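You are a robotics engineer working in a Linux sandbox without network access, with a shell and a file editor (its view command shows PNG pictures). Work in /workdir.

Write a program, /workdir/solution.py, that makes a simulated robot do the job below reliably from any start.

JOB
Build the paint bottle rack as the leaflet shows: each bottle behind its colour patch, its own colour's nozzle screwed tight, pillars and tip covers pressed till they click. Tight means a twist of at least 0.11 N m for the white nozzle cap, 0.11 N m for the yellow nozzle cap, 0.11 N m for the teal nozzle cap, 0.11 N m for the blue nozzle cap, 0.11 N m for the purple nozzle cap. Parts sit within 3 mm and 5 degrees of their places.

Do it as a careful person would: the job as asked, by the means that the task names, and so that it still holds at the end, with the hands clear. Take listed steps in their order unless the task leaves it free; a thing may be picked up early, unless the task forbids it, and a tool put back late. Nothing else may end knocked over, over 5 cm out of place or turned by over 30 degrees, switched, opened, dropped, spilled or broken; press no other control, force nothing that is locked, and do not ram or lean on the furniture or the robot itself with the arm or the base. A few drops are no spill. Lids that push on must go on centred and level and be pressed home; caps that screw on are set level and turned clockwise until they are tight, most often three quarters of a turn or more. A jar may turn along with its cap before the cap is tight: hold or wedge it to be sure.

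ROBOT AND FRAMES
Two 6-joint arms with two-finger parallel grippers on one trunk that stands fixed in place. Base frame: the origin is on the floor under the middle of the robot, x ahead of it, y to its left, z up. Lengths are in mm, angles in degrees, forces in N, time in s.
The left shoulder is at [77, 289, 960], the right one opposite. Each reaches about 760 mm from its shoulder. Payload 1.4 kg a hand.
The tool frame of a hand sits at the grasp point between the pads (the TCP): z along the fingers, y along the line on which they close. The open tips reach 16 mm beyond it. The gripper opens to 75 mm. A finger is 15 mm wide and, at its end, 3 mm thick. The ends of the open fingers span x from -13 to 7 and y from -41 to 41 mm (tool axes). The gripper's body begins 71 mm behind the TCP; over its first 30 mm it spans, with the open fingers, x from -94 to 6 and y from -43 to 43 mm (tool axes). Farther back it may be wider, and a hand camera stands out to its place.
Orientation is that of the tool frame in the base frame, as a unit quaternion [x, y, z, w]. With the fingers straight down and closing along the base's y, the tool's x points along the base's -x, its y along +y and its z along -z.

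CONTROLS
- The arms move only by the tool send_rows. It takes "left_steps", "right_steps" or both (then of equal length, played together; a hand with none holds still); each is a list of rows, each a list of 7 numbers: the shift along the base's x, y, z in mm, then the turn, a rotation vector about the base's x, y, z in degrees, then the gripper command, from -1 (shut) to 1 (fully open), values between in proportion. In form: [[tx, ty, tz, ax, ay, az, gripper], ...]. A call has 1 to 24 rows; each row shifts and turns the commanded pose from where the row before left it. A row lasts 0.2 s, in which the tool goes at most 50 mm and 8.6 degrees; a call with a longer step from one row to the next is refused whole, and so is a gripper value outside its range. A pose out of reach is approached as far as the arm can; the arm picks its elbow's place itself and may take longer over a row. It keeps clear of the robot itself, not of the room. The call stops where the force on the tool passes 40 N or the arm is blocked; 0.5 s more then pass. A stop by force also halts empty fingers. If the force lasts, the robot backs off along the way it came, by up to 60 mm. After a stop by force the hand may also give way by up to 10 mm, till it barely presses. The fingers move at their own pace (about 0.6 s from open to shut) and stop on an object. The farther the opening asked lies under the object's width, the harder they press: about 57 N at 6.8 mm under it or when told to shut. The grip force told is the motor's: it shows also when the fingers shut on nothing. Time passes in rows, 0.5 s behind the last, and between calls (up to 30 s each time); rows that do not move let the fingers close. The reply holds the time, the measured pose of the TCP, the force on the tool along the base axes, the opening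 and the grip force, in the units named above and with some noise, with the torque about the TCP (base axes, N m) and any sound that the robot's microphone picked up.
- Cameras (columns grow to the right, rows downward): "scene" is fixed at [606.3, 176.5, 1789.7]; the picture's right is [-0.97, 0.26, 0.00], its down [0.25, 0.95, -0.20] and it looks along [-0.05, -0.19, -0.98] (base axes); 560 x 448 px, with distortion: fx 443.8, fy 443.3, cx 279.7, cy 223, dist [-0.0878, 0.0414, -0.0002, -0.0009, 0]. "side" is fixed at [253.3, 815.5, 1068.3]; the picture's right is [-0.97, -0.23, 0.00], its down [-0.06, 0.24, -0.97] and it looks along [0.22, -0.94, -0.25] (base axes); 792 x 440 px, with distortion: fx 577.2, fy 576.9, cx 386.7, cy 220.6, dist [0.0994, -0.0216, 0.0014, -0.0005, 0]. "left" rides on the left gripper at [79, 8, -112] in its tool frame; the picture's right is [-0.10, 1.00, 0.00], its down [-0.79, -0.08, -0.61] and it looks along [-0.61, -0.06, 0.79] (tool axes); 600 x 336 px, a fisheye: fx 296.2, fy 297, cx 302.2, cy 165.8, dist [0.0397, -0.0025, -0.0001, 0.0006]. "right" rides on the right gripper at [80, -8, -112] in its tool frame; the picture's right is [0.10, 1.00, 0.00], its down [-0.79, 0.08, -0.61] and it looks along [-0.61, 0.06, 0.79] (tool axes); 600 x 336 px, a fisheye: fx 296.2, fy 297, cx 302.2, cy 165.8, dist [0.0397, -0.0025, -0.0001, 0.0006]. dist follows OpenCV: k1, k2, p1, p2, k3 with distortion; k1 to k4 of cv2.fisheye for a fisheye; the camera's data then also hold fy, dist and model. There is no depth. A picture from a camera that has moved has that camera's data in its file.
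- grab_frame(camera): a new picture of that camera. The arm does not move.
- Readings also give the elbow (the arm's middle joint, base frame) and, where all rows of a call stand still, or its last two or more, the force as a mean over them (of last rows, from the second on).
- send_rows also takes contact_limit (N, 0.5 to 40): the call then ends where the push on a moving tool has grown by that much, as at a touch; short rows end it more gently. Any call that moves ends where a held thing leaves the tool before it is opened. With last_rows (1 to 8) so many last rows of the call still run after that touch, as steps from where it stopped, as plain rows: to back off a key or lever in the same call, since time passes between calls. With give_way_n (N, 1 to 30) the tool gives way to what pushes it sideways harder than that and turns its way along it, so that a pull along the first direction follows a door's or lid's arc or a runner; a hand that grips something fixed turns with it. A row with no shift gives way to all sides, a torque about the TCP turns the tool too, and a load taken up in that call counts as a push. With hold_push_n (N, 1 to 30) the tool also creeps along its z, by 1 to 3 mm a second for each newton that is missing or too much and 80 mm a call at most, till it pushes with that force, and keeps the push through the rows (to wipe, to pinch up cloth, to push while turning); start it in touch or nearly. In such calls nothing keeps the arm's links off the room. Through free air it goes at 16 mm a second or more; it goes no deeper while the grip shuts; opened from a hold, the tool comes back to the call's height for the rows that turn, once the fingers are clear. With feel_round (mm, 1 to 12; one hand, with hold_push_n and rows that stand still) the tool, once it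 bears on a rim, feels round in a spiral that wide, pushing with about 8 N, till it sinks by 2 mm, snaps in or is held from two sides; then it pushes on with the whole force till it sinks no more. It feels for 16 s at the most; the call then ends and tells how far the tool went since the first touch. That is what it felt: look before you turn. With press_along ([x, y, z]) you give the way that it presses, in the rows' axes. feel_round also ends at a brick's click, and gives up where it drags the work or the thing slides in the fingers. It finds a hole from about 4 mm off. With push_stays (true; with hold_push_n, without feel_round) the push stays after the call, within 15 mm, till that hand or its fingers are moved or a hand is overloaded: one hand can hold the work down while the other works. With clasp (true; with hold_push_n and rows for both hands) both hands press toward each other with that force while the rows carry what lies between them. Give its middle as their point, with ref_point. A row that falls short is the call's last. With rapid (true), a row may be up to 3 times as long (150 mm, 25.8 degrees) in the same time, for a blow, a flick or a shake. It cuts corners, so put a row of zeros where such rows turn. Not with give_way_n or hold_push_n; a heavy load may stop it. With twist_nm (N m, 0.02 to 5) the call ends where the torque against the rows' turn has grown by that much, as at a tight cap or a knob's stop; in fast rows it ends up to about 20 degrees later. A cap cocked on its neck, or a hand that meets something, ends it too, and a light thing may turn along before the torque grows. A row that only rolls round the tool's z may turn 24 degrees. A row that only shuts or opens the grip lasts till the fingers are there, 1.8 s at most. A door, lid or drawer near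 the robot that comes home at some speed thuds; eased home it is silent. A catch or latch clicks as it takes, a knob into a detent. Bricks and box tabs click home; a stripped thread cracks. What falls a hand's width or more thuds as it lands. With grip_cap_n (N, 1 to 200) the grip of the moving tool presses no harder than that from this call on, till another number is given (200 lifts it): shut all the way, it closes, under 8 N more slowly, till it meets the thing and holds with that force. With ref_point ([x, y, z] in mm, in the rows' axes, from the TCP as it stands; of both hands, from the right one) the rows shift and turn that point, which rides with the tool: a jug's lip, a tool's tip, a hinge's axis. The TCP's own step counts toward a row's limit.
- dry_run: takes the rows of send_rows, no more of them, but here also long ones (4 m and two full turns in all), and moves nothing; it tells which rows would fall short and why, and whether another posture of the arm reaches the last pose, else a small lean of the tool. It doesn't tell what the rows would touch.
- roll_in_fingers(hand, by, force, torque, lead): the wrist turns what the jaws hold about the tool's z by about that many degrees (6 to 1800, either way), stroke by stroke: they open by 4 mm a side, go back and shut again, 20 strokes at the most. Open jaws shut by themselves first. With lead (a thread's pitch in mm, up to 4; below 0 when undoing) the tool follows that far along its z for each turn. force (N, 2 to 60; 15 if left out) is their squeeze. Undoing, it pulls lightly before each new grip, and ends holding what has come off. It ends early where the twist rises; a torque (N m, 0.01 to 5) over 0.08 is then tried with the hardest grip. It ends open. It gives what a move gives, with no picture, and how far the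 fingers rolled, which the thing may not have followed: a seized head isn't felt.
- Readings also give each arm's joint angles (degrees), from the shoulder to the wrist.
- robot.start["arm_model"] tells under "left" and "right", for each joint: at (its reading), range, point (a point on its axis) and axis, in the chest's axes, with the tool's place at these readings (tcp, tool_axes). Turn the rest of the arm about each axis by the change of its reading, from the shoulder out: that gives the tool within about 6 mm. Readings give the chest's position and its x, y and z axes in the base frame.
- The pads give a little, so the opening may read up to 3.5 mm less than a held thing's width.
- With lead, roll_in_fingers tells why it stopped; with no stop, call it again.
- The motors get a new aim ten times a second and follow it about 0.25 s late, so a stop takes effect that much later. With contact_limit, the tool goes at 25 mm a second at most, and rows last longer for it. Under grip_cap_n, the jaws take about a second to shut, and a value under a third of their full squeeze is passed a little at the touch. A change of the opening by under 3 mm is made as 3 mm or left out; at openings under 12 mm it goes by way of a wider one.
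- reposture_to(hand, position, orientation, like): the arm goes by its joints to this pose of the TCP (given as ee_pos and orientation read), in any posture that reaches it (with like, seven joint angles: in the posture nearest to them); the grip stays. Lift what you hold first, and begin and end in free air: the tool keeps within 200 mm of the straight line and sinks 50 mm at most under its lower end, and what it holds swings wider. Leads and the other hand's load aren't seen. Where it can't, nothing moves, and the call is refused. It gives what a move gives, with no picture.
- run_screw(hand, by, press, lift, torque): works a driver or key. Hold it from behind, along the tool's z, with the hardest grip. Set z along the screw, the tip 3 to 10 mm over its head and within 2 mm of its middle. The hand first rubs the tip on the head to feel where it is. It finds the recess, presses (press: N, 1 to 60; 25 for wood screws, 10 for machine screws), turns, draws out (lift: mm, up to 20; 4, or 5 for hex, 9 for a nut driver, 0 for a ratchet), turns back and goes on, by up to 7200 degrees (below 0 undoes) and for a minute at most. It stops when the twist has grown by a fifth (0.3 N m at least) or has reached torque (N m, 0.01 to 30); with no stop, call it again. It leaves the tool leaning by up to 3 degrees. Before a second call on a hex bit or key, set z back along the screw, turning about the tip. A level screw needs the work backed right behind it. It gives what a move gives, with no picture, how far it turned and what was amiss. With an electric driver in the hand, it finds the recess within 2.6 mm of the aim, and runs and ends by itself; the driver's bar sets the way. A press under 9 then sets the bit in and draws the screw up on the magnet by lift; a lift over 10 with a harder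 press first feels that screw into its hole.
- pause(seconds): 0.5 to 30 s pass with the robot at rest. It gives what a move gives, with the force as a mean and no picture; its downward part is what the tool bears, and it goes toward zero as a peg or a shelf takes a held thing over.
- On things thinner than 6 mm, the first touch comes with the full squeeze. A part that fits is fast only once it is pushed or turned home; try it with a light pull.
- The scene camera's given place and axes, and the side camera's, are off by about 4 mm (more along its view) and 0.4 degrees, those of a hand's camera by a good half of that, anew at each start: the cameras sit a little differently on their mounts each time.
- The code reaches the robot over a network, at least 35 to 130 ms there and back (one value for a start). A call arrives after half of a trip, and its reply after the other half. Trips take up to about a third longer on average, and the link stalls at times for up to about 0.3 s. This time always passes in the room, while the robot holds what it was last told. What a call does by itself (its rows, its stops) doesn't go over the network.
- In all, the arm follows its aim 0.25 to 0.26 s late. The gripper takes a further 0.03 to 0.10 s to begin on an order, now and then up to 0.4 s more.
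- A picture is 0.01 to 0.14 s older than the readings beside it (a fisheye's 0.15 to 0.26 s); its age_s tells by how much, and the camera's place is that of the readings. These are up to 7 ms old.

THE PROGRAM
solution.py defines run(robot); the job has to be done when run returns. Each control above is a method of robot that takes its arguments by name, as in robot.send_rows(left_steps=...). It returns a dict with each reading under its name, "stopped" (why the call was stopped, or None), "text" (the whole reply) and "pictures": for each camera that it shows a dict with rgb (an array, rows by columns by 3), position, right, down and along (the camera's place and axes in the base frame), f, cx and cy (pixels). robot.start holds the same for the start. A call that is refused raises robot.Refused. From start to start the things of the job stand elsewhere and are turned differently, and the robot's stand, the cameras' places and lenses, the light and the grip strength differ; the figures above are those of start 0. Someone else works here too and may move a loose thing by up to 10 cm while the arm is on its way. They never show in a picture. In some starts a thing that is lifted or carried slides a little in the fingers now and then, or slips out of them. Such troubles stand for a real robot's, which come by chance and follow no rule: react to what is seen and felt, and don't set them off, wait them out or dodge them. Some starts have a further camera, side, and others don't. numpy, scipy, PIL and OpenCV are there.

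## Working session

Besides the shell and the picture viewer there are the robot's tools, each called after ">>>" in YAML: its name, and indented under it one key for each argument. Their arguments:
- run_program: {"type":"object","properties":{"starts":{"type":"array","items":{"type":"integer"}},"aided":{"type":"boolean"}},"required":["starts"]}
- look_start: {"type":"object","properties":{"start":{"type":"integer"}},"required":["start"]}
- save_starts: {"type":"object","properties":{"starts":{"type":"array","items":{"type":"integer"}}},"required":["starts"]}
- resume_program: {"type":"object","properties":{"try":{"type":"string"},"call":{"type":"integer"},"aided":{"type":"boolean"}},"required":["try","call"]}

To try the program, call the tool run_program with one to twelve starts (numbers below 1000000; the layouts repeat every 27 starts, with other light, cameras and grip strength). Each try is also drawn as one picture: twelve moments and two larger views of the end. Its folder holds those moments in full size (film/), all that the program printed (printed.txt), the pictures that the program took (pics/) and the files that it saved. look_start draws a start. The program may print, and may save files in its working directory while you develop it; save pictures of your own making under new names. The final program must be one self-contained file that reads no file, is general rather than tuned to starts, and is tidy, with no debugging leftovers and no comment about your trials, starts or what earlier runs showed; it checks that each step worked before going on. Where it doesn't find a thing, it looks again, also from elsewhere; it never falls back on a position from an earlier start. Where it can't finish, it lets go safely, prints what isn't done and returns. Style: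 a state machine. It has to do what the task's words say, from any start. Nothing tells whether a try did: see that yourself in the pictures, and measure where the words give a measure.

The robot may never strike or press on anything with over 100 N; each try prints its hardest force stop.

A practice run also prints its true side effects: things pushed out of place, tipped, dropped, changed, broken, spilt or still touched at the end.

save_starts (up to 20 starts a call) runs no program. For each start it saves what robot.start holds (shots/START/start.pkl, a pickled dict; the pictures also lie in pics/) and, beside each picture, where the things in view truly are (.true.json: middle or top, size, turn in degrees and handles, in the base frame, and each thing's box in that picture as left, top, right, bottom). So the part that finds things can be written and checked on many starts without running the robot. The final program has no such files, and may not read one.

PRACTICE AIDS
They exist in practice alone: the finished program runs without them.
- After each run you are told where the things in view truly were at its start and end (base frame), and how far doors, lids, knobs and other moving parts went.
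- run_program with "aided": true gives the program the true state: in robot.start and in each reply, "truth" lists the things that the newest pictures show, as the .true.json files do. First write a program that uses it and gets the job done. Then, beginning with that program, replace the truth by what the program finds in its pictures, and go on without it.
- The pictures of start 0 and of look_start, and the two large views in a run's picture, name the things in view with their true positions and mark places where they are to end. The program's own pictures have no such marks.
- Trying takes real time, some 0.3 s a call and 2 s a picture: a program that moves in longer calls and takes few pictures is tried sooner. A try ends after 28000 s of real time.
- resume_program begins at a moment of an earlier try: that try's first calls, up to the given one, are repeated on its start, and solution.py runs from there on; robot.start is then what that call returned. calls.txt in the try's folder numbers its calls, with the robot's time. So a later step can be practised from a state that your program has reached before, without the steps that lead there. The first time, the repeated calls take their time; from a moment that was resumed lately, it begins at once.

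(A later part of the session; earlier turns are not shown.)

```bash
cd /workdir/dev/src; cat c_arm.py d_shapes.py
```

```text
class Trouble(Exception):
    """A step did not work out; the state that called it decides what to do next."""


class Arm:
    """Moves one arm along true poses, allowing for the friction in its soft joints."""

    def __init__(self, robot, belief, hand):
        self.robot, self.hand = robot, hand
        self.model = ArmModel(belief, hand)
        self.reply = robot.start
        self.model.stand(read_joints(self.reply, hand), np.zeros(6))
        self.command = self.q
        self.lead = {1: np.array([0.17, 0.9, 0.7, 0.65, 0.6, 0.6]), -1: -np.array([0.17, 1.2, 0.8, 0.6, 0.6, 0.6])}
        self.weight = 0.0
        self.asked_opening = self.held_width = 75.0
        self.heard = ""

    @property
    def q(self):
        return self.model.q

    @property
    def pose(self):
        return self.model.pose

    @property
    def opening(self):
        return self.reply[self.hand + "_grip_width"]

    @property
    def grip(self):
        return float(np.clip(self.asked_opening / 37.5 - 1, -1, 1))

    @property
    def is_holding(self):
        return self.grip == -1 and self.opening > 0.5 * self.held_width

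    @property
    def azimuth(self):
        return wrap(heading(self.pose.R[:, 1]) - 90)

    def take(self, reply):
        self.reply, q = reply, read_joints(reply, self.hand)
        self.model.stand(q, np.where(abs(q - self.q) > 0.3, np.sign(self.q - q), self.model.play))
        self.heard += " ".join(line for line in reply["text"].splitlines() if "heard" in line)
        return reply

    def rows(self, rows, **options):
        for i in range(0, len(rows), 24):
            reply = self.take(self.robot.send_rows(**{self.hand + "_steps": rows[i:i + 24]}, **options))
            if reply["stopped"]:
                break
        return reply

    def still(self, count):
        return [[0.0] * 6 + [self.grip]] * count

    def rows_for(self, commands):
        rows, last = [], self.command
        for q in np.clip(commands, JOINT_RANGE[:, 0] + 0.5, JOINT_RANGE[:, 1] - 0.5):
            for parts in itertools.count(1):
                poses = forward(self.hand, np.linspace(last, q, parts + 1))
                steps = np.array([poses[i].to(poses[i + 1]) for i in range(parts)])
                if (np.linalg.norm(steps.reshape(-1, 2, 3), axis=2) < [48, 8.4]).all():
                    break
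            rows += [step + [self.grip] for step in steps.tolist()]
            last = q
        self.command = last
        return rows

    def drive(self, commands, rest=1, **options):
        """Send joint commands, one to a row; tells why they were stopped, if they were."""
        stopped = self.rows(self.rows_for(commands) + self.still(rest), **options)["stopped"]
        if stopped:
            self.resync()
        return stopped

    def resync(self):
        """Put the command where the arm stands."""
        tool = forward(self.hand, self.q)
        self.command = self.q
        with contextlib.suppress(self.robot.Refused):
            self.take(self.robot.reposture_to(hand=self.hand, position=tool.p.tolist(),
                                              orientation=Rotation.from_matrix(tool.R).as_quat().tolist()))

    def spring(self, q, force, point=(0, 0, 0), twist=0.0):
        """How far the command has to lie beyond the joints for a force at a point of the tool and a twist about the upright."""
        J = jacobian(self.hand, q, forward(self.hand, q)(point))
        return (np.degrees(J[:3].T @ force) / 1000 + J[5] * twist) / STIFFNESS

    def aim(self, q, way):
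        """The command that brings each joint to q from the given way; way 0 leaves it at rest."""
        up, down = self.lead[1], self.lead[-1]
        return q + (up + down) / 2 + way * (up - down) / 2 + self.spring(q, self.weight * UP)

    def relax(self):
        self.drive([self.aim(self.q, 0)], rest=0)

    def follow(self, path, rest=1, learn=True, **options):
        """Go along joint readings, one to a row."""
        commands, start, anchor, way = [], self.q, self.q, np.zeros(6)
        for q in path:
            moving = abs(q - anchor) > 0.12
            way, anchor = np.where(moving, np.sign(q - anchor), way), np.where(moving, q, anchor)
            commands.append(self.aim(q, way))
        stopped = self.drive(commands, rest, **options)
        if learn and rest and not stopped:
            for j in np.nonzero(way * (self.q - start) > 1)[0]:
                self.lead[int(way[j])][j] += 0.3 * np.clip(path[-1][j] - self.q[j], -0.6, 0.6)
        return stopped

    def line(self, start, goal, step=25.0, twist=6.0):
        """Joint readings along a straight line of the tool."""
        way = start.to(goal)
        count = 1 + int(max(np.linalg.norm(way[:3]) / step, np.linalg.norm(way[3:]) / twist))
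        shares = np.outer(np.arange(1, count + 1) / count, way)
        return self.model.joints(Pose(start.p + shares[:, :3], turn(shares[:, 3:]) @ start.R))

    def move(self, goal, step=25.0, **options):
        path = self.line(self.pose, goal, step)
        if joint_margin(path).min() < 1:
            raise Trouble("out of reach")
        return self.follow(path, **options)

    def miss(self, held, goal):
        """How far a frame that rides with the tool is from the goal, and how each joint changes that."""
        nominal = forward(self.hand, self.q)
        J = jacobian(self.hand, self.q, nominal(held.p))
        return (self.pose @ held).to(goal), np.kron(np.eye(2), self.pose.R @ nominal.R.T) @ J

    def line_up(self, held, goal, weights, gap, tolerance=0.5):
        """Inch the joints till the shoulder alone can lower a held frame through the gap onto the goal."""
        weights = np.r_[1, 1, 1, weights]
        extra, last = np.zeros(6), np.zeros(6)
        for _ in range(10):
            miss, J = self.miss(held, goal)
            A, b = J * weights[:, None], miss * weights
            for joints, allowed in (([1], tolerance), ([1, 3, 4, 5], 0.7 * tolerance), (range(6), np.inf)):
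                need = np.zeros(6)
                need[joints] = np.linalg.solve(A[:, joints].T @ A[:, joints] + 0.02 * np.eye(len(joints)), A[:, joints].T @ b)
                if np.linalg.norm(A @ need - b) < allowed:
                    break
            need[1] += gap / J[2, 1]
            effect = np.linalg.norm(A - np.outer(A[:, 1], A[:, 1] @ A) / (A[:, 1] @ A[:, 1]), axis=0)
            effect[1] = 0.5 * tolerance * abs(J[2, 1]) / max(0.4 * gap, 2)
            way = np.sign(need) * (abs(need) * effect > 0.5 * tolerance)
            if not way.any():
                return True
            extra, before = np.where(way == last, extra, 0), self.q
            self.drive([self.aim(self.q + abs(way) * need + way * extra, way)])
            extra, last = np.where(way * (self.q - before) < 0.08, extra + 0.15, 0), way
        return False

    def lower(self, held, goal, beyond):
        """Lower a held frame with the shoulder alone, to the goal's height and some way beyond."""
        miss, J = self.miss(held, goal)
        shoulder_only = np.eye(6)[1]
        angles = np.linspace(0, (miss[2] - beyond) / J[2, 1], 6)[1:]
        return self.drive([self.aim(self.q + a * shoulder_only, shoulder_only) for a in angles])

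    def press(self, goal, point, force, rows=3, rest=1):
        """Aim at the goal and push down on a point of the tool with this force, without leaning the hand."""
        q = self.model.joints(goal)
        push = 1.07 * self.spring(q, -force * UP, point)
        return self.drive(np.linspace(self.command, self.aim(q, np.tanh(push) / 2) + push, rows + 1)[1:], rest)

    def set_opening(self, width, force=None, rows=1):
        self.asked_opening = width
        return self.rows(self.still(rows), **({} if force is None else {"grip_cap_n": force}))

    def solids(self):
        origins = chain(self.hand, self.q)[0]
        links = [Solid(Pose((a + b) / 2, swing(UP, b - a)), [50, 50, np.linalg.norm(b - a) / 2 + 40], True)
                 for a, b in (origins[1:3], origins[2:4])]
        return links + [box(-94, 100, -50, 50, -240, 16).at(self.pose)]
TABLE = 720.0
FINGER = np.array([  # z, x of the sloping edge, thickness
    [16, -4, 3], [12, -8, 3.5], [8, -12, 4.5], [4, -15.5, 5.5], [0, -19, 6.5], [-6, -25, 8], [-13, -33, 10],
    [-21, -43, 12.5], [-30, -55, 16], [-41, -70, 20], [-54, -92, 26], [-62, -92, 26]], float)
FINGER_EDGE = 6.5


class Solid:
    """A box or an upright cylinder, by its centre and half sizes."""

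    def __init__(self, pose, half, is_round=False):
        self.pose, self.half, self.is_round = pose, np.array(half, float), is_round
        self.size = np.sqrt(self.half @ self.half)

    def at(self, pose):
        return Solid(pose @ self.pose, self.half, self.is_round)

    def distance(self, points):
        local = abs((points - self.pose.p) @ self.pose.R)
        if self.is_round:
            local[..., 0], local[..., 1] = np.hypot(local[..., 0], local[..., 1]), -1e3
        d = local - self.half
        return np.sqrt((np.maximum(d, 0) ** 2).sum(-1)) + np.minimum(d.max(-1), 0)

    def corners(self):
        ring = about(2, np.arange(0, 360, 30))[:, :, 0] if self.is_round else np.array([[1, 1, 0], [1, -1, 0], [-1, 1, 0], [-1, -1, 0]])
        return self.pose(np.vstack([ring - UP, ring + UP]) * self.half)

    def hides(self, points, eye, margin):
        """Which points lie behind the solid, grown by the margin, as seen from the eye."""
        start = (points - self.pose.p) @ self.pose.R
        way = (eye - points) @ self.pose.R + 1e-9
        half = self.half + margin
        low, high = np.sort([(-half - start) / way, (half - start) / way], axis=0)
        enter, leave = low.max(-1), high.min(-1)
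        if self.is_round:
            a, b = (way[:, :2] ** 2).sum(1), (way[:, :2] * start[:, :2]).sum(1)
            root = np.sqrt(np.maximum(b * b - a * ((start[:, :2] ** 2).sum(1) - half[0] ** 2), 0))
            enter, leave = np.maximum(enter, (-b - root) / a), np.minimum(leave, (-b + root) / a)
        return (leave > np.maximum(enter, 0)) & (enter < 1)


def box(x0, x1, y0, y1, z0, z1):
    return Solid(Pose([(x0 + x1) / 2, (y0 + y1) / 2, (z0 + z1) / 2]), [(x1 - x0) / 2, (y1 - y0) / 2, (z1 - z0) / 2])


def cylinder(radius, z0, z1, x=0.0, y=0.0):
    return Solid(Pose([x, y, (z0 + z1) / 2]), [radius, radius, (z1 - z0) / 2], True)


def finger_balls(opening):
    """Points (x, y, z, radius) on both fingers, in tool axes."""
    balls = []
    for z, back, thick in FINGER:
        for x in np.linspace(back, FINGER_EDGE, 3 if z > 6 else 4 if z > -25 else 6):
            balls += [[x, s * (opening / 2 + t), z, 0] for s in (-1, 1) for t in (0, thick)]
    return np.array(balls)


def body_balls(hand):
    """Balls that fill the gripper's body, its motors and its camera, in tool axes."""
    y = 8.3 * SIDE[hand]
    balls = [[x, v, -74.5, 13] for x in np.linspace(-84, -4, 6) for v in np.linspace(-33, 33, 5)]
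    balls += [[-44, 0, z, 31] for z in (-100, -125, -150, -172)] + [[-83, 0, -97, 18]]
    balls += [[x, y / 2, -124, 8] for x in range(-10, 80, 11)] + [[86.2, y, -121.1, 12]]
    balls += [[86.2 + dx, y + dy, -121.1 + dz, 2] for dy in (-11, 11) for dx, dz in ((15, 2), (-15, -2), (2, -15), (-2, 15))]
    return np.array(balls, float)


def link_balls(hand, q):
    """Balls round the wrist motors and the forearm, in the base frame."""
    origins, frames, _, _, _ = chain(hand, q)
    elbow, pitch, yaw = origins[..., 2, :], origins[..., 3, :], origins[..., 4, :]
    centres = [yaw + 70 * frames[..., 3, :, 2], pitch + 30 * frames[..., 3, :, 2]]
    centres += [pitch + t * (elbow - pitch) for t in (0, 0.2, 0.4, 0.6, 0.8, 1)]
    return np.stack(centres, -2), np.array([40, 45] + [48] * 6, float)


def gaps(points, radii, solids, limit=30.0):
    """Smallest gap to the solids for each set of balls (points: sets by balls by 3)."""
    gap = np.full(len(points), limit)
    for solid in solids:
        reach = abs(solid.pose.R) @ solid.half + limit
        near = (abs(points - solid.pose.p) < reach + radii[:, None]).all(-1)
        sets, balls = np.nonzero(near)
        np.minimum.at(gap, sets, solid.distance(points[sets, balls]) - radii[balls])
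    return gap
```

```bash
cd /workdir/dev/src; cat e_parts.py f_sight.py
```

```text
COLOURS = ("white", "yellow", "teal", "blue", "purple")
PAINT = {"white": (200, 200, 200), "yellow": (195, 165, 30), "teal": (25, 145, 155), "blue": (45, 90, 175),
         "purple": (95, 65, 160), "dark": (55, 55, 62)}
TINTS = COLOURS + ("dark", "wood", "pale", "bare", "hollow")
ANY, SKIP = np.zeros(3), np.full(3, np.nan)
LIGHTER = unit([1, 1, 1])
X, Y = np.eye(3)[:2]

BASE_TOP = 742.6
SLOTS = dict(zip(COLOURS, (120.0, 60.0, 0.0, -60.0, -120.0)))
STUDS = [np.array([x, y, 0.0]) for x in (18, -18) for y in (161, -161)]
PATCH_X = -42.4
PILLAR_BODY = 42.0
DECK_THICK = 8.0


def leaving(colour):
    """The step in colour on leaving a part of this colour for a light background."""
    step = np.array([200, 195, 185]) - PAINT[colour]
    return ANY if colour == "white" else unit(step - 0.8 * step.mean())


class Shape:
    """The edges and colours that a thing shows and the room that it takes, in its own frame.

    A ridge is a row of: point, direction, the normals of the faces on both sides, the way across,
    rounding, and the colour steps expected where it is an outline and where both faces show.
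    A flank is a row of: point on an upright axis, radius, slope and the expected colour step.
    A spot is a row of: point on the surface, its normal and the number of its tint.
    """

    def __init__(self, solids):
        self.solids = solids
        self.ridges, self.flanks, self.spots = np.zeros((0, 22)), np.zeros((0, 8)), np.zeros((0, 7))

    def add_spots(self, tint, xs, ys, zs, normal=UP, copies=1):
        """A grid of spots, and copies of it turned evenly about the upright axis."""
        points = np.array(list(itertools.product(xs, ys, zs)), float)
        for R in about(2, np.arange(copies) * 360 / copies):
            rest = np.tile(np.r_[R @ unit(normal), TINTS.index(tint)], (len(points), 1))
            self.spots = np.vstack([self.spots, np.hstack([points @ R.T, rest])])
        return self

    def add_ridges(self, points, along, face, other, across, rounding=0.0, outline=SKIP, crease=SKIP):
        columns = [np.broadcast_to(c, points.shape) for c in (points, along, face, other, across, outline, crease)]
        self.ridges = np.vstack([self.ridges, np.hstack(columns + [np.full((len(points), 1), rounding)])])

    def add_line(self, a, b, spacing, *faces, **steps):
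        a, b = np.array(a, float), np.array(b, float)
        count = max(2, int(np.linalg.norm(b - a) / spacing))
        self.add_ridges(a + np.outer((np.arange(count) + 0.5) / count, b - a), unit(b - a), *faces, **steps)

    def add_rectangle(self, centre, half, spacing, wall=1, face=UP, trim=1.0, **steps):
        """A level outline: of a block (wall 1), of a hole (wall -1) or of a print (wall 0)."""
        for out, along in ((X, Y), (-X, Y), (Y, X), (-Y, X)):
            middle, end = centre + out * np.r_[half, 0], along * (np.r_[half, 0] - trim)
            self.add_line(middle - end, middle + end, spacing, face, wall * out if wall else face, (wall or 1) * out, **steps)
        return self

    def add_circle(self, centre, radius, face, other, **steps):
        """Faces are given as (outward, upward) normals."""
        frames = about(2, np.arange(0, 360, 360 / int(10 + 2 * radius)))
        face, other = (frames @ unit([f[0], 0, f[1]]) for f in (face, other))
        self.add_ridges(centre + radius * frames[:, :, 0], frames[:, :, 1], face, other, other - face, **steps)

    def add_turned(self, profile, step, centre=np.zeros(3), standing=False):
        """A body of revolution from (radius, height) points, bottom first."""
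        points = np.array([(0, profile[0][1])] + list(profile) + [(0, profile[-1][1])], float)
        runs = np.diff(points, axis=0)
        normals = unit(runs[:, ::-1] * [1, -1])
        for i, (radius, z) in enumerate(points[1:-1]):
            if runs[i, 0] * runs[i + 1, 1] - runs[i, 1] * runs[i + 1, 0] > 0 and not (standing and i == 0 and step is SKIP):
                self.add_circle(centre + z * UP, radius, normals[i], normals[i + 1], outline=step)
        for start, run in zip(points, runs):
            count = int(round(run[1] / 2))
            for t in (np.arange(count) + 0.5) / max(count, 1):
                radius, z = start + t * run
                self.flanks = np.vstack([self.flanks, np.r_[centre + z * UP, radius, -run[0] / run[1], step]])
        return self

    def add_hollow(self, radius):
        """The dark opening in the underside of a round part."""
        self.add_circle(np.zeros(3), radius, (0, -1), (0, -1), crease=LIGHTER)
        self.ridges[-int(10 + 2 * radius):, 12:15] = unit(self.ridges[-int(10 + 2 * radius):, :3])
        return self.add_spots("hollow", [0.5 * radius], [0], [0], -UP, 8)

    def at(self, pose):
        """The same shape, without its flanks, as part of another frame."""
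        shape = Shape([solid.at(pose) for solid in self.solids])
        ways = self.ridges[:, 3:15].reshape(-1, 4, 3) @ pose.R.T
        shape.ridges = np.hstack([pose(self.ridges[:, :3]), ways.reshape(-1, 12), self.ridges[:, 15:]])
        shape.spots = np.hstack([pose(self.spots[:, :3]), self.spots[:, 3:6] @ pose.R.T, self.spots[:, 6:]])
        return shape

    def edges(self, eye):
        """Points, directions, outward ways and colour steps of the edges that show from the eye."""
        point, along, face, other, across, outline, crease, rounding = np.split(self.ridges, range(3, 22, 3), 1)
        sight = unit(eye - point)
        front, other_front = (face * sight).sum(1) > 0.02, (other * sight).sum(1) > 0.02
        normal = unit(np.cross(along, sight))
        is_outline = (front != other_front)[:, None]
        normal *= np.sign((normal * np.where(is_outline, face + other, across)).sum(1, keepdims=True))
        step = np.where(is_outline, outline, crease)
        rows = [np.hstack([point + rounding * normal, along, normal, step])[(front | other_front) & ~np.isnan(step[:, 0])]]
        centre, radius, slope, step = np.split(self.flanks, (3, 4, 5), 1)
        sight = eye - centre
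        cosine = (radius - slope * sight[:, 2:]) / (np.hypot(sight[:, :1], sight[:, 1:2]) + 1e-6)
        level = unit(sight * [1, 1, 0])
        for side in (-1, 1):
            out = cosine * level + side * np.sqrt(np.maximum(1 - cosine ** 2, 0)) * np.cross(UP, level)
            rows.append(np.hstack([centre + radius * out, unit(UP - slope * out), out, step])[abs(cosine[:, 0]) < 0.98])
        rows = np.vstack(rows)
        for solid in self.solids:
            rows = rows[~solid.hides(rows[:, :3], eye, -0.3)]
        return np.split(rows, (3, 6, 9), 1)


def base_shape(colour=None, g=(-55.3, 40.0, 177.65, 2.1, -42.85, 8.4, 26.07, 3.88, 9.93, 11.7, 2.48, 60.08, 0.15, -0.2)):
    front, back, end, rounding = g[:4]
    shape = Shape([box(front, back, -end, end, TABLE - BASE_TOP, 0)] + [cylinder(3.6, 0, 10, *s[:2]) for s in STUDS])
    shape.solids[0].half -= 0.6
    shape.add_rectangle([(front + back) / 2, 0, -rounding], [(back - front) / 2 - rounding, end - rounding], 5,
                        rounding=rounding, outline=ANY)
    for colour in COLOURS[1:]:
        shape.add_rectangle([g[4], SLOTS[colour] * g[11] / 60 + g[12], g[13]], g[5:7], 3.5, wall=0, crease=leaving(colour))
        shape.add_spots(colour, g[4] + np.array([-5, 5]), SLOTS[colour] + np.linspace(-22, 22, 4), [0])
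    for stud in STUDS:
        shape.add_turned([(g[7], 0), (g[7], g[8]), (g[10], g[9])], ANY, stud)
    return shape


def deck_shape(colour=None, g=(28.85, 174.1, 21.35, 4.6, 18, 161)):
    bars = [box(-29, 29, y + 21.3, y + 38.7, 0, DECK_THICK) for y in (-120, -60, 0, 60)]
    rails = [box(x - 3.85, x + 3.85, -174, 174, 0, DECK_THICK) for x in (-25.15, 25.15)]
    shape = Shape(bars + rails + [box(-29, 29, y - 16.35, y + 16.35, 0, DECK_THICK) for y in (-157.65, 157.65)])
    top = DECK_THICK * UP
    shape.add_rectangle(top, g[:2], 6, outline=unit([-0.5, 0, 1]), crease=-LIGHTER)
    for y in SLOTS.values():
        shape.add_rectangle(top + y * Y, [g[2], g[2]], 6, wall=-1, trim=2, crease=-LIGHTER)
    for stud in STUDS:
        shape.add_circle(top + np.sign(stud) * [g[4], g[5], 0], g[3], (0, 1), (-1, 0), crease=-LIGHTER)
    shape.add_spots("wood", [-25, 25], range(-120, 121, 30), [DECK_THICK])
    return shape.add_spots("wood", [-10, 10], [26, 34, 86, 94, 147, 158, 169], [DECK_THICK], copies=2)


def pillar_shape(colour=None, g=(8.85, PILLAR_BODY, 3.92, 51.85, 2.05, 53.8)):
    shape = Shape([cylinder(g[0], 0, g[1]), cylinder(g[2], g[1], g[5] - 1.5)])
    shape.add_spots("dark", [7.5], [0], np.linspace(2, 40, 5), X, 10).add_spots("dark", [2], [0], [45, 48, 51], X, 5)
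    return shape.add_turned([(g[0], 0), (g[0], g[1]), (g[2], g[1]), (g[2], g[3]), (g[4], g[5])], LIGHTER)


def cap_shape(colour, g=(15.3, 16.1, 14, 17.9, 5.7, 3.27, 30.3, 2.8, 39.7, 1.2, 42.5, 13.4)):
    shape = Shape([cylinder(g[0], 0, g[1] + 0.5), cylinder(3, g[1], g[8] + 1)])
    shape.add_spots(colour, [14], [0], [2, 8, 15], X, 14).add_spots(colour, [10], [0], [17], UP, 8)
    shape.add_spots(colour, [1.5], [0], [23, 29, 34, 39], X, 5).add_hollow(g[11])
    return shape.add_turned([(g[0], 0), (g[0], g[1]), (g[2], g[3]), (g[4], g[3]), (g[5], g[6]), (g[7], g[8]), (g[9], g[10])],
                            leaving(colour))


def cover_shape(colour, g=(6.7, 17.3, 4.6, 19.2, 5.0)):
    shape = Shape([cylinder(g[0], 0, g[1] + 0.5)])
    shape.add_spots(colour, [5.6], [0], np.linspace(1.3, 17, 4), X, 10).add_spots(colour, [3], [0], [18.2], UP, 8).add_hollow(g[4])
    return shape.add_turned([(g[0], 0), (g[0], g[1]), (g[2], g[3])], leaving(colour))


def bottle_shape(colour, g=(19.5, 4.9, 78.3, 86, 11.65, 95.8, 108.8, 2.5, 3.6)):
    half, rounding, band, shoulder = g[:4]
    shape = Shape([box(-half + 1.2, half - 1.2, -half + 1.2, half - 1.2, 0, shoulder + 3), cylinder(g[4], shoulder, g[6])])
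    for a, b in ((X, Y), (Y, -X), (-X, -Y), (-Y, X)):
        corner = (half - rounding) * (a + b)
        shape.add_line(corner + 3 * UP, corner + shoulder * UP, 4, a, b, b - a, rounding=rounding, outline=ANY)
        if colour != "white":
            for z, way in ((band, UP), (g[7], -UP)):
                middle, end = half * a + z * UP, (half - rounding - 1) * b
                shape.add_line(middle - end, middle + end, 3, a, a, way, crease=leaving(colour))
    shape.add_rectangle(g[8] * UP, [half - g[8]] * 2, 3, face=-UP, trim=4, rounding=g[8], outline=ANY)
    shape.add_spots("pale" if colour == "white" else colour, [19], [-14, 0, 14], [7, 20, 74], X, 4).add_spots("pale", [18], [-13, 0, 13], [87], [1, 0, 1], 4)
    return shape.add_turned([(g[4], g[5]), (g[4], g[6])], ANY)


def leaflet_shape(colour=None, g=(206.6, 35.2, 3.9, 56.4, -146.3, 12.1, 45.6)):
    """The sheet on its stand, known by its outline and by the dark picture of the rack from above."""
    half, lean, foot = g[:3]
    face = Shape([box(0, 262, -half, half, -6, 0)])
    face.add_rectangle([131, 0, 0], [131, half], 20, wall=0, crease=ANY)
    face.add_rectangle([g[3], g[4], 0], g[5:7], 4, wall=0, crease=LIGHTER)
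    face.add_spots("bare", [48, 64], np.linspace(-186, -104, 9), [0]).add_spots("pale", [37, 75], np.linspace(-186, -104, 5), [0])
    face.add_spots("pale", [48, 56, 64], [-201, -196], [0]).add_spots("pale", [12], np.linspace(-200, 200, 9), [0])
    face.add_spots("bare", [12, 24, 36], [-213, 213], [0]).add_spots("pale", [24, 36], [-201, 201], [0])
    shape = face.at(Pose([0, 0, foot], about(1, lean - 90)))
    shape.solids += [box(8, 40, -half, half, 0, 14), box(40, 125, -half, half, 0, 60)]
    return shape


def fingers_shape():
    """The outline of the open fingers as the hand's camera sees it."""
    shape = Shape([])
    for side in (Y, -Y):
        outer = np.array([[4.5, 41.55, 14], [6.5, 42.4, -2], [6.5, 47.3, -21]]) * (X + side + UP)
        for a, b in zip(outer, outer[1:]):
            shape.add_line(a, b, 1.5, X, X, side, crease=LIGHTER)
        shape.add_line([-4, 0, 15] + 37.1 * side, [-27, 0, -8] + 38 * side, 2, -side, -side, -X, crease=LIGHTER)
        shape.add_line([5.2, 0, 16] + 38.2 * side, [5.2, 0, 16] + 39.2 * side, 0.2, X, X, UP, crease=LIGHTER)
    return shape
HUES = {  # direction and half-width in degrees, and least strength, of a colour's difference from the table's
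    "yellow": (277, 14, 0.3), "teal": (170, 18, 0.25), "blue": (121, 14, 0.3), "purple": (77, 19, 0.2), "wood": (316, 24, 0.085)}
NOISE = np.random.default_rng(0).normal(size=(1500, 6))


def ramp(value, low, high):
    return np.clip((value - low) / (high - low), 0, 1)


class View:
    """A picture, the frame from which it was taken, and the part of it that the arms leave free."""

    def __init__(self, picture, number, frame, arms, hulls):
        self.rgb = picture["rgb"].astype(np.float32)
        self.focal = np.array([picture["f"], picture["fy"]])
        self.centre = np.array([picture["cx"], picture["cy"]])
        self.distortion, self.is_fisheye = picture["dist"], picture["model"] == "fisheye"
        self.number, self.frame, self.arms = number, frame, arms
        free = np.pad(np.ones(np.array(self.rgb.shape[:2]) - 2, np.uint8), 1)
        for corners in hulls:
            self.blank(free, corners)
        self.room = cv2.distanceTransform(free, cv2.DIST_L2, 3)
        self.glare = cv2.erode((self.rgb.min(2) > 243).astype(np.uint8), np.ones((3, 3)))
        self.gradient = np.dstack(np.gradient(cv2.GaussianBlur(np.log(self.rgb[..., 2] + 30), (0, 0), 1.0)))
        self.mask_out([])
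        self.tints = self.find_tints()

    @property
    def pose(self):
        return self.frame.pose

    def pixels(self, local):
        """Where points in the camera's frame show."""
        across = np.hypot(local[..., :1], local[..., 1:2]) + 1e-9
        angle = np.arctan2(across, local[..., 2:])
        if self.is_fisheye:
            bent = angle * np.polyval([*self.distortion[::-1], 1], np.minimum(angle, 1.5) ** 2)
        else:
            flat = np.tan(np.minimum(angle, 0.9))
            bent = flat * np.polyval([*self.distortion[1::-1], 1], flat ** 2)
        return local[..., :2] / across * bent * self.focal + self.centre

    def project(self, points):
        return self.pixels(self.pose.inv()(points))

    def blank(self, mask, local):
        cv2.fillConvexPoly(mask, cv2.convexHull(self.pixels(local).round().astype(np.int32)), 0)

    def mask_out(self, solids):
        """Leave what these solids cover out of the tally of tints."""
        mask, back = (self.room > 2.5).astype(np.uint8), self.pose.inv()
        for solid in solids + self.arms:
            corners = back(solid.corners())
            if corners[:, 2].min() > 10:
                self.blank(mask, corners)
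        self.open = cv2.erode(mask, np.ones((3, 3)))

    def sample(self, image, pixels):
        return cv2.remap(image, pixels.astype(np.float32), None, cv2.INTER_LINEAR)

    def find_tints(self):
        """For each pixel and tint, how well they agree; colours are taken relative to the table's."""
        logs = np.log(cv2.GaussianBlur(self.rgb, (0, 0), 0.7) + 6)
        at = self.project(np.mgrid[280:620:10, -300:300:10, TABLE:TABLE + 1].reshape(3, -1).T)[None]
        samples = self.sample(logs, at)[0, self.sample(self.open, at)[0] > 0]
        if len(samples) < 50:
            samples = logs[self.open > 0][::20]
        light = samples[samples[:, 1] >= np.percentile(samples[:, 1], 30)]
        warmth = light[:, 0] - light[:, 2]
        ground = np.median(light[warmth >= np.percentile(warmth, 40)], 0)
        red, green, blue = cv2.split(logs - ground)
        strength, hue = cv2.cartToPolar(red - green, blue - green, angleInDegrees=True)
        tints = {name: ramp(abs(hue - way), width + 5, width - 3) * ramp(strength, 0.7 * least, 1.3 * least)
                 for name, (way, width, least) in HUES.items()}
        coolness = blue - red - 0.12 * green
        tints["dark"] = ramp(coolness, 0.1, 0.25) * ramp(coolness + 0.4 * green, 0.35, 0.2) * ramp(abs(hue - 118), 45, 30)
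        coded = np.clip(128 + 300 * coolness * self.open, 0, 255).astype(np.uint8)
        light = ramp(green - 1.5 * coolness, -0.95, -0.7) * ramp(strength, 0.36, 0.26)
        cooler = coolness - (cv2.medianBlur(coded, 61) - 128.0) / 300
        shaded = np.log(cv2.medianBlur(self.rgb[..., 1].astype(np.uint8), 61) + 6.0) - logs[..., 1]
        shading = np.maximum(ramp(abs(shaded), 0.06, 0.2), ramp(cv2.blur(np.linalg.norm(self.gradient, axis=2), (5, 5)), 0.008, 0.025))
        tints["white"] = np.maximum(light * np.maximum(ramp(cooler, 0.02, 0.08), 0.6 * shading), 0.2 * self.glare)
        tints["hollow"] = ramp(shaded, 0.5, 0.9)
        tints["pale"] = ramp(coolness, 0.04, 0.12) * light
        tints["bare"] = 1 - tints["pale"]
        return (255 * np.stack([tints[name] for name in TINTS])).astype(np.uint8)

    def agreement(self, spots, poses):
        """For an array of poses of a shape: how many of its spots show their tint, and how many show at all."""
        local = self.pose.inv() @ poses
        facing = (unit(local.inv().p[:, None] - spots[:, :3]) * spots[:, 3:6]).sum(-1) > 0.15
        facing |= ~spots[:, 3:6].any(1)
        at = np.clip(self.pixels(local(spots[:, :3])).round(), 0, np.array(self.room.shape[::-1]) - 1).astype(int)
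        shown = facing * self.open[at[..., 1], at[..., 0]].astype(np.float32)
        return (shown * self.tints[spots[:, 6].astype(int), at[..., 1], at[..., 0]]).sum(1) / 255, shown.sum(1)

    def crispness(self, shape, poses):
        """For nearby poses of one orientation: how many points of the shape's edges lie on edges, and how many show at all."""
        local = self.pose.inv() @ poses
        middle = local[len(local.p) // 2]
        points, along = (a[::2] for a in shape.edges(middle.inv().p)[:2])
        tangent = unit(self.pixels(middle(points + along)) - self.pixels(middle(points)))
        at = self.pixels(local(points))
        gradient, shown = self.sample(self.gradient, at), self.sample(self.open, at)
        across = np.maximum(abs((gradient * tangent * [1, -1]).sum(-1)) - abs((gradient * tangent[:, ::-1]).sum(-1)), 0)
        return (shown * across / (across + 0.015)).sum(1), shown.sum(1, dtype=float)

    def unhidden(self, points, solids, margin=1.0):
        free = np.ones(len(points), bool)
        if len(points):
            middle = points.mean(0)
            size, sight = np.linalg.norm(points - middle, axis=1).max(), self.pose.p - middle
            for solid in solids + self.arms:
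                offset = solid.pose.p - middle
                aside = offset - sight * np.clip(offset @ sight / (sight @ sight), 0, 1)
                if aside @ aside < (size + solid.size + margin) ** 2:
                    free &= ~solid.hides(points, self.pose.p, margin)
        return free


def hand_hulls(opening):
    """Corners of convex pieces that fill what a hand's camera sees of the hand, in tool axes."""
    hulls = [[[x, y, z] for x in (-94, 9) for y in np.linspace(-46, 46, 7) for z in (-62, -88)]]
    for side, pair in itertools.product((-1, 1), zip(FINGER, np.vstack([FINGER[1:], [-88, -92, 26]]))):
        hulls.append([[x, side * (opening / 2 + y), z] for z, back, thick in pair for x in (back, FINGER_EDGE) for y in (0, thick)])
    return hulls


def likeness(views, spots, poses, doubt=3.0):
    """The share of a shape's spots that show their tint in the pictures, for an array of poses."""
    agreeing, shown = np.sum([view.agreement(spots, poses) for view in views], 0)
    return (agreeing + 0.2 * doubt) / (shown + doubt)


def crispness(views, shape, poses):
    crisp, shown = np.sum([view.crispness(shape, poses) for view in views], 0)
    return crisp / (shown + 10)


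def hunt(score, mean, root, count, rounds=4):
    """Search by sampling for the best score under a unit normal prior."""
    for i in range(rounds):
        trials = np.vstack([mean, mean + np.roll(NOISE[:count], i, 1) @ root.T])
        best = trials[np.argsort(0.5 * (trials ** 2).sum(1) - score(trials))[:24]]
        mean, root = best[:12].mean(0), np.linalg.cholesky(1.5 * np.cov(best.T) + 1e-8 * np.eye(6))
    return best[0]


class Edges:
    """The edges that a shape should show in a picture, and the steps in colour that lie across them."""

    def __init__(self, view, shape, pose, solids, reach, is_own=False):
        local = view.pose.inv() @ pose
        points, along, out, steps = shape.edges(local.inv().p)
        room = view.room + 5 if is_own else view.room
        at = view.pixels(local(points))
        keep = (view.sample(room, at[None])[0] > 3) & (view.sample(view.glare, at[None])[0] == 0) if len(at) else np.zeros(0, bool)
        keep[keep] = view.unhidden(pose(points[keep]), solids)
        points, along, out, steps, self.at = (a[keep] for a in (points, along, out, steps, at))
        moves = np.stack([view.pixels(local(points + 0.1 * e)) - self.at for e in np.eye(3)], 1) / 0.1
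        tangent = unit(np.einsum("nk,nkc->nc", along, moves))
        self.normal = tangent[:, ::-1] * [-1, 1]
        self.normal *= np.sign(np.einsum("nk,nkc,nc->n", out, moves, self.normal))[:, None]
        gradient = np.einsum("nkc,nc->nk", moves, self.normal)
        self.slope = np.hstack([gradient, np.radians(np.cross(points, gradient))])
        offsets = np.arange(-reach - 1.5, reach + 1.6, 0.5)
        self.strength = np.zeros((0, len(offsets) - 4))
        if len(points):
            grid = self.at[:, None] + offsets[:, None] * self.normal[:, None]
            profile = sum(view.sample(view.rgb, grid + t * tangent[:, None]) for t in (-1, 0, 1)) / 3
            rise = profile[:, 4:] + profile[:, 3:-1] - profile[:, 1:-3] - profile[:, :-4]
            strength = np.where(steps.any(1)[:, None], np.einsum("nkc,nc->nk", rise, steps), np.linalg.norm(rise, axis=2))
            self.strength = np.maximum(strength, 0) * (view.sample(room, grid[:, 2:-2]) > 2)


class Match:
    """Lays a shape on its colours and edges in some pictures, near where it is expected.

    The covariance is that of steps of the shape's frame from there; the solids may hide it.
    """

    def __init__(self, views, shape, pose, covariance, solids, is_own=False):
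        values, vectors = np.linalg.eigh(covariance)
        root = vectors * np.sqrt(np.maximum(values, 0))

        def edges_at(point, reach):
            self.pose = pose @ stepped(root @ point)
            self.edges = [Edges(view, shape, self.pose, solids, reach, is_own) for view in views]
            return np.vstack([e.slope for e in self.edges]), np.vstack([e.strength for e in self.edges])

        point = np.zeros(6)
        slope, strength = edges_at(point, 8)
        self.expected, self.count, self.support, self.surprise = len(slope), 0, 0.0, 0.0
        if self.expected < 8:
            return
        self.blur = np.sqrt(((slope @ root) ** 2).sum(1).mean())
        if self.blur > 2.5 and len(shape.spots):
            point = hunt(lambda trials: 30 * likeness(views, shape.spots, pose @ stepped(trials @ root.T)),
                         point, 1.3 * np.eye(6), 1500 if self.blur > 10 else 150)
            slope, strength = edges_at(point, 8)
        if self.blur > 0.7 and len(slope):
            evidence, start, A = strength / (strength.max(1, keepdims=True) + 25), point, slope @ root

            def score(trials):
                index = np.clip(2 * (trials - start) @ A.T + 17.5, 0, 34).astype(int)
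                return 25 * evidence[np.arange(len(slope)), index].mean(1)

            point = hunt(score, point, np.linalg.cholesky(np.linalg.inv(np.eye(6) + A.T @ A / (9 * len(A)))), 400)
        for reach in (2.5, 1.5, 1.5):
            slope, strength = edges_at(point, reach)
            point = self.settle(point, root, slope, strength, reach)
        self.step, self.surprise = root @ point, point @ point
        self.pose = pose @ stepped(self.step)

    def settle(self, point, root, slope, strength, reach):
        """Least squares on the nearest clear edges; blur and glare may make the whole outline swell or shrink a little."""
        before, peak, after = strength[:, :-2], strength[:, 1:-1], strength[:, 2:]
        offsets = np.arange(-reach, reach + 0.1, 0.5)
        valid = (peak >= before) & (peak >= after) & (peak > 16)
        index = np.arange(len(peak)), (valid * np.sqrt(peak) * np.exp(-0.5 * (offsets / reach) ** 2)).argmax(1)
        self.shift = offsets[index[1]] + 0.25 * (before - after)[index] / ((before + after - 2 * peak)[index] - 1e-6)
        self.found = valid[index]
        slope = np.c_[slope, np.full(len(slope), 0.3)][self.found]
        shift = self.shift[self.found] + slope[:, :6] @ root @ point
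        A, x = np.c_[slope[:, :6] @ root, slope[:, 6]], np.r_[point, 0]
        for scale in np.geomspace(reach / 1.5, reach / 3.5, 5):
            weight = 8 / np.sqrt(len(A) + 4) / (1 + ((shift - A @ x) / scale) ** 2)
            x = np.linalg.solve(A.T @ (weight[:, None] * A) + np.eye(7), A.T @ (weight * shift))
        information, pull = slope.T @ (weight[:, None] * slope), slope.T @ (weight * shift)
        share = information[:6, 6] / (information[6, 6] + 1)
        self.information, self.pull = information[:6, :6] - np.outer(share, information[6, :6]), pull[:6] - share * pull[6]
        self.swell = 0.3 * x[6]
        self.expected, self.count = len(peak), int((abs(shift - A @ x) < 0.8).sum())
        self.support = self.count / max(self.expected, 1)
        return x[:6]
```

```bash
cd /workdir/dev/src; cat g_kinds.py gg_table.py
```

```text
TIP = np.array([1.25, 0.0, 11.0])


class Kind:
    """A sort of part: its shape and size, the turn after which it looks the same (0 if round), and how it may rest."""

    def __init__(self, name, shape, radius, length, period, swivel, tilts=(0,), level=TABLE):
        self.name, self.shape, self.radius, self.length = name, shape, radius, length
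        self.period, self.tilts, self.level = period, tilts, level
        self.sliding = np.array([1, 1, 0.02, 0.02, 0.02, swivel])

    def resting(self, x, y, yaw, tilt):
        """The pose of such a part on the table, standing (tilt 0), lying (90) or on its head (180)."""
        x, y, yaw = np.broadcast_arrays(x, y, yaw)
        R = about(2, yaw) @ about(1, tilt)
        height = self.radius if tilt == 90 else self.length / 2
        return Pose(np.stack([x, y, np.full(x.shape, self.level + height)], -1) - R[..., 2] * self.length / 2, R)


BASE = Kind("base", base_shape, 48.0, 0.0, 360, 0.4, level=BASE_TOP)
LEAFLET = Kind("leaflet", leaflet_shape, 60.0, 0.0, 360, 0.4)
DECK = Kind("deck", deck_shape, 8.7, DECK_THICK, 180, 0.4, level=TABLE + 14)
PILLAR = Kind("pillar", pillar_shape, 8.85, 53.8, 0, 2.5, (0, 90))
BOTTLE = Kind("bottle", bottle_shape, 19.5, 108.8, 90, 2.5, (0, 90))
CAP = Kind("cap", cap_shape, 15.3, 42.5, 0, 2.5, (0, 90))
COVER = Kind("cover", cover_shape, 6.7, 19.2, 0, 3.0, (0, 90, 180))


class Thing(Frame):
    """One part. It rests in the room, or rides on a hand or on the part that it is fitted to."""

    def __init__(self, belief, kind, colour):
        super().__init__(belief, Pose())
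        self.kind, self.colour, self.shape = kind, colour, kind.shape(colour)
        self.known = False
        self.missed_since = 0

    def __str__(self):
        return f"{self.colour} {self.kind.name}" if self.colour in COLOURS else self.kind.name

    @property
    def centre(self):
        return self.pose(UP * self.kind.length / 2)

    def leeway(self):
        """The covariance of the steps by which the part may have moved unnoticed, to be scaled as needed."""
        if isinstance(self.parent, ArmModel):
            return scatter(self.pose, [1, 0.1, 1, 0.3, 3, 0.3], self.parent.pose @ Pose(TIP))
        if self.parent is None:
            return scatter(self.pose, self.kind.sliding, Pose(self.centre))
        return scatter(self.pose, [0.5, 0.5, 0.5, *self.kind.sliding[5] * np.array([0.25, 0.25, 0.5])], Pose(self.pose.p))

    def loosen(self, scale):
        self.belief.covariance[self.slot, self.slot] += scale ** 2 * self.leeway()

    def put(self, pose, scale, parent=None):
        """Believe the part to be about at this pose."""
        self.parent, self.known, self.missed_since = parent, True, None
        self.local = pose if parent is None else parent.pose.inv() @ pose
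        self.restart(scale ** 2 * self.leeway())

    def solids(self):
        pose = self.pose
        return [solid.at(pose) for solid in self.shape.solids]

    def balls(self):
        """Points that stand for the part in checks of clearance, in its own frame."""
        points = np.vstack([solid.corners() for solid in self.shape.solids])
        return np.c_[points, np.zeros(len(points))]
TRUNK = box(-200, 140, -420, 420, 0, 900)
DECK_REST = [box(-25, 25, -170, 170, -14, 0)] + [box(-42, 42, y - 12, y + 12, -14, 0) for y in (-93, 93)]
SEARCH_AREA = np.mgrid[200:860:4, -500:500:4].astype(float)


def best_views(views, point):
    """Up to six of the pictures that show a place from near by."""
    def worth(view):
        at = view.project(point + 12 * NOISE[:20, :3] * [1, 1, 0.3])
        return view.sample(view.open, at[None]).mean() * view.focal[0] / np.linalg.norm(view.pose.p - point)

    return sorted(views, key=worth)[-6:]


class Table:
    """Everything known about the things on the table, and the recent pictures of them."""

    def __init__(self, belief):
        self.belief = belief
        self.base, self.leaflet, self.deck = Thing(belief, BASE, "pale"), Thing(belief, LEAFLET, "pale"), Thing(belief, DECK, "wood")
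        self.things = [self.base, self.leaflet, self.deck]
        for kind, colours in ((BOTTLE, COLOURS[::-1]), (PILLAR, ["dark"] * 4), (CAP, COLOURS[::-1]), (COVER, COLOURS[::-1])):
            self.things += [Thing(belief, kind, colour) for colour in colours]
        self.deck_rest, self.ground = [], []
        self.views, self.view_count = [], 0
        self.viewpoints = itertools.cycle([Frame(belief, Pose()) for _ in range(18)])

    def of(self, kind, colour=None):
        return [thing for thing in self.things if thing.kind is kind and colour in (None, thing.colour)]

    def solids(self, *without):
        return self.deck_rest + [solid for thing in self.things if thing.known and thing not in without for solid in thing.solids()]

    def obstacles(self, *without):
        """What an arm has to keep clear of, with room for the tall things that have not been found yet."""
        solids = self.solids(*without) + [TRUNK]
        if not self.ground:
            solids.append(box(140, 900, -600, 600, 0, TABLE + 112))
        if self.base.known and not self.leaflet.known:
            solids.append(box(0, 25, -320, 320, 0, 275).at(self.base.pose @ Pose([62, 0, TABLE - BASE_TOP], about(1, 33))))
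        return solids

    def free_spots(self, thing):
        """Clear places on the table among those where parts have stood, the roomiest first."""
        hull = cv2.convexHull(np.float32(self.ground))
        grid = np.mgrid[200:700:15, -420:420:15].reshape(2, -1).T.astype(float)
        grid = grid[[cv2.pointPolygonTest(hull, tuple(point), True) > 20 for point in grid]]
        points = np.c_[grid, np.full(len(grid), TABLE + 10)]
        room = gaps(points[:, None], np.zeros(1), self.solids(thing), 60.0)
        distance = np.min([np.linalg.norm(grid - shoulder(hand)[:2], axis=1) for hand in SIDE], 0)
        score = np.where(room > 28 + thing.kind.radius / 2, room - 0.1 * abs(distance - 400) - 0.04 * abs(grid[:, 1]), -np.inf)
        while score.max() > -np.inf:
            spot = grid[score.argmax()]
            score[np.linalg.norm(grid - spot, axis=1) < 70] = -np.inf
            yield spot

    def add_view(self, picture, camera, arms, hulls=()):
        frame = next(self.viewpoints)
        frame.take_after(camera)
        self.view_count += 1
        self.views = [view for view in self.views if view.frame is not frame] + [View(picture, self.view_count, frame, arms, hulls)]
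        return self.views[-1]

    def lose(self, thing):
        """Forget where a part is; only the latest picture and later ones count in the search for it."""
        thing.take_after(thing)
        thing.known, thing.missed_since = False, thing.missed_since or self.view_count

    def measure(self, thing, view, solids):
        """Take in what a picture shows of a known part; tells whether it is there, or None if the picture cannot tell."""
        for leeway, least in ((0, 0.58), (3, 0.64)):
            for attempt in range(3):
                covariance = self.belief.between(thing, view.frame) + leeway ** 2 * thing.leeway()
                match = Match([view], thing.shape, thing.pose, covariance, solids)
                if match.expected < 12:
                    return None
                if match.support < least or match.count < 10 or match.surprise > 20:
                    break
                thing.loosen(leeway)
                leeway, settled = 0, match.blur < 6 or attempt == 2 or np.linalg.norm(match.step[3:]) < 0.7
                self.belief.update(thing, view.frame, match.information, match.pull, settled)
                if settled:
                    return True
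        view.mask_out(solids)
        agreeing, shown = view.agreement(thing.shape.spots, thing.pose[None])
        return False if match.support < 0.5 and agreeing[0] < 0.3 * (shown[0] - 8) else None

    def observe(self, view):
        """Measure all known parts in a picture, the large ones first; tells which of them it shows."""
        solids = {thing: thing.solids() for thing in self.things if thing.known}
        shown = []
        for thing in solids:
            if thing is not self.leaflet:
                thing.loosen(0.15 if thing.parent is None else 0.05)
                is_there = self.measure(thing, view, self.deck_rest + [s for other in solids if other is not thing for s in solids[other]])
                if is_there:
                    shown.append(thing)
                    thing.missed_since = None
                elif is_there is not None and thing.parent is None:
                    thing.missed_since = thing.missed_since or view.number
                    self.search(thing, 0.62)
        return shown

    def find_base(self, view):
        """Find the base with an arm whose errors are not known yet."""
        base = self.base
        poses, = next(self.guesses(base, [view]))
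        pose = poses[likeness([view], base.shape.spots, poses, 8).argmax()]
        match = Match([view], base.shape, pose, scatter(pose, [6, 6, 20, 3, 3, 2], pose), [])
        if match.support > 0.6 and match.count > 60:
            base.put(pose, 25)
            self.belief.update(base, view.frame, match.information, match.pull, False)

    def peaks(self, thing, views):
        """Places on the table over which the pictures show a part's colour, as a blob of its size."""
        kind, score = thing.kind, -1.0
        tint = int(thing.shape.spots[0, 6])
        for height in {min(kind.radius, kind.length / 2), kind.length / 2}:
            points = np.stack([*SEARCH_AREA, np.full(SEARCH_AREA[0].shape, TABLE + height)], -1)
            tinted, shown = 0.0, 0.6
            for view in views:
                at = view.project(points)
                tinted, shown = tinted + view.sample(view.tints[tint] * view.open, at) / 255, shown + view.sample(view.open, at)
            size = 0.2 * kind.radius + 0.4
            (xx, xy), (_, yy) = map(np.gradient, np.gradient(cv2.GaussianBlur(tinted / shown, (0, 0), size)))
            score = np.maximum(score, size ** 2 * (-xx - yy - 0.8 * np.hypot(xx - yy, 2 * xy)))
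        for _ in range(8):
            spot = SEARCH_AREA.reshape(2, -1)[:, score.argmax()]
            if score.max() < 0.02:
                break
            score[np.hypot(*(SEARCH_AREA - spot[:, None, None])) < 8 + kind.radius] = 0
            yield spot

    def guesses(self, thing, views):
        """For each likely place of a part, some arrays of poses in which it may rest there."""
        kind = thing.kind
        if kind is LEAFLET:
            behind = kind.resting(*lattice(range(55, 115, 5), range(-140, 141, 4), range(-6, 7, 2)), 0)
            yield [self.base.pose.shifted(-BASE_TOP * UP) @ behind]
        elif kind in (BASE, DECK):
            yield [kind.resting(*lattice(range(200, 760, 6), range(-220, 221, 12), range(-10, 11, 5)), 0)]
        else:
            offsets = np.linspace(-1, 1, 13) * min(18, 4 + kind.length / 4)
            for x, y in self.peaks(thing, views):
                yield [kind.resting(*lattice(x + offsets, y + offsets), yaw, tilt)
                       for tilt in kind.tilts for yaw in range(0, 360 if tilt == 90 else max(kind.period, 1), 15)]

    def rate(self, thing, pose, spread, views, solids):
        """Match a part closely near a resting pose; tells how well it fits, and where."""
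        covariance = scatter(pose, spread * thing.kind.sliding, Pose(pose(UP * thing.kind.length / 2)))
        match = Match(views, thing.shape, pose, covariance, solids)
        alike = likeness(views, thing.shape.spots, match.pose[None])[0]
        if thing is not self.deck and gaps(match.pose(thing.shape.solids[0].pose.p)[None, None], np.zeros(1), solids)[0] < 0.7 * min(thing.kind.radius, 8):
            return 0.0, pose
        return match.count / (match.expected + 12) + 0.3 * (alike - 0.65) - 0.1 * (pose.R[2, 2] < -0.5), match.pose

    def either_way(self, thing, pose, views, solids):
        """Rate a round part as it is and turned end for end."""
        middle = pose(thing.shape.solids[0].pose.p)
        ways = [pose, pose.turned(turn(180 * pose.R[:, 1]), middle)]
        ways = [way for way in ways if round(angle_between(way.R[:, 2], UP) / 90) * 90 in thing.kind.tilts]
        return [self.rate(thing, way, 1.5, views, solids) for way in ways]

    def candidates(self, thing, arrays, recent, solids):
        """The likeliest poses at one place: how well each fits, the pose, and the pictures used."""
        shape, is_large = thing.shape, len(arrays) == 1
        views = recent if is_large else best_views(recent, arrays[0].p.mean(0))[-4:]
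        likeliest = []
        for poses in arrays:
            score = likeness(views, shape.spots, poses, 3.0 * len(views)) + (0 if is_large else 1.5 * crispness(views, shape, poses))
            likeliest.append((score.max(), poses[score.argmax()]))
        likeliest.sort(key=lambda entry: -entry[0])
        for score, pose in likeliest[:3]:
            if score > 0.85 * likeliest[0][0]:
                views = best_views(recent, pose.p)
                yield *self.rate(thing, pose, 5 if is_large else 2.5, views, solids), views

    def search(self, thing, least=0.5):
        """Look for a part in the pictures taken since it was missed; tells whether it was found."""
        solids = self.solids(thing)
        recent = [view for view in self.views if view.number >= thing.missed_since]
        for view in recent:
            view.mask_out(solids)
        found = [(0.0, None, [])]
        for arrays in self.guesses(thing, recent):
            found = sorted(found + list(self.candidates(thing, arrays, recent, solids)), key=lambda entry: -entry[0])
            if found[0][0] > 0.78:
                break
        self.found = found
        score, pose, views = found[0]
        if views and thing.kind in (PILLAR, COVER):
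            score, pose = max(self.either_way(thing, pose, views, solids), key=lambda entry: entry[0])
        if score > least:
            thing.put(pose, 2)
            for view in views:
                self.measure(thing, view, solids)
            if thing is self.deck and not self.deck_rest:
                self.deck_rest = [solid.at(thing.pose) for solid in DECK_REST]
        return score > least

    def search_all(self):
        """Look for all parts that are not known, taking the clearest finds first."""
        for _, group in itertools.groupby(self.things, lambda thing: thing.kind):
            group = list(group)
            for least in (0.68, 0.5) if len(group) > 1 else (0.45,):
                for thing in group:
                    if not thing.known:
                        self.search(thing, least)
```

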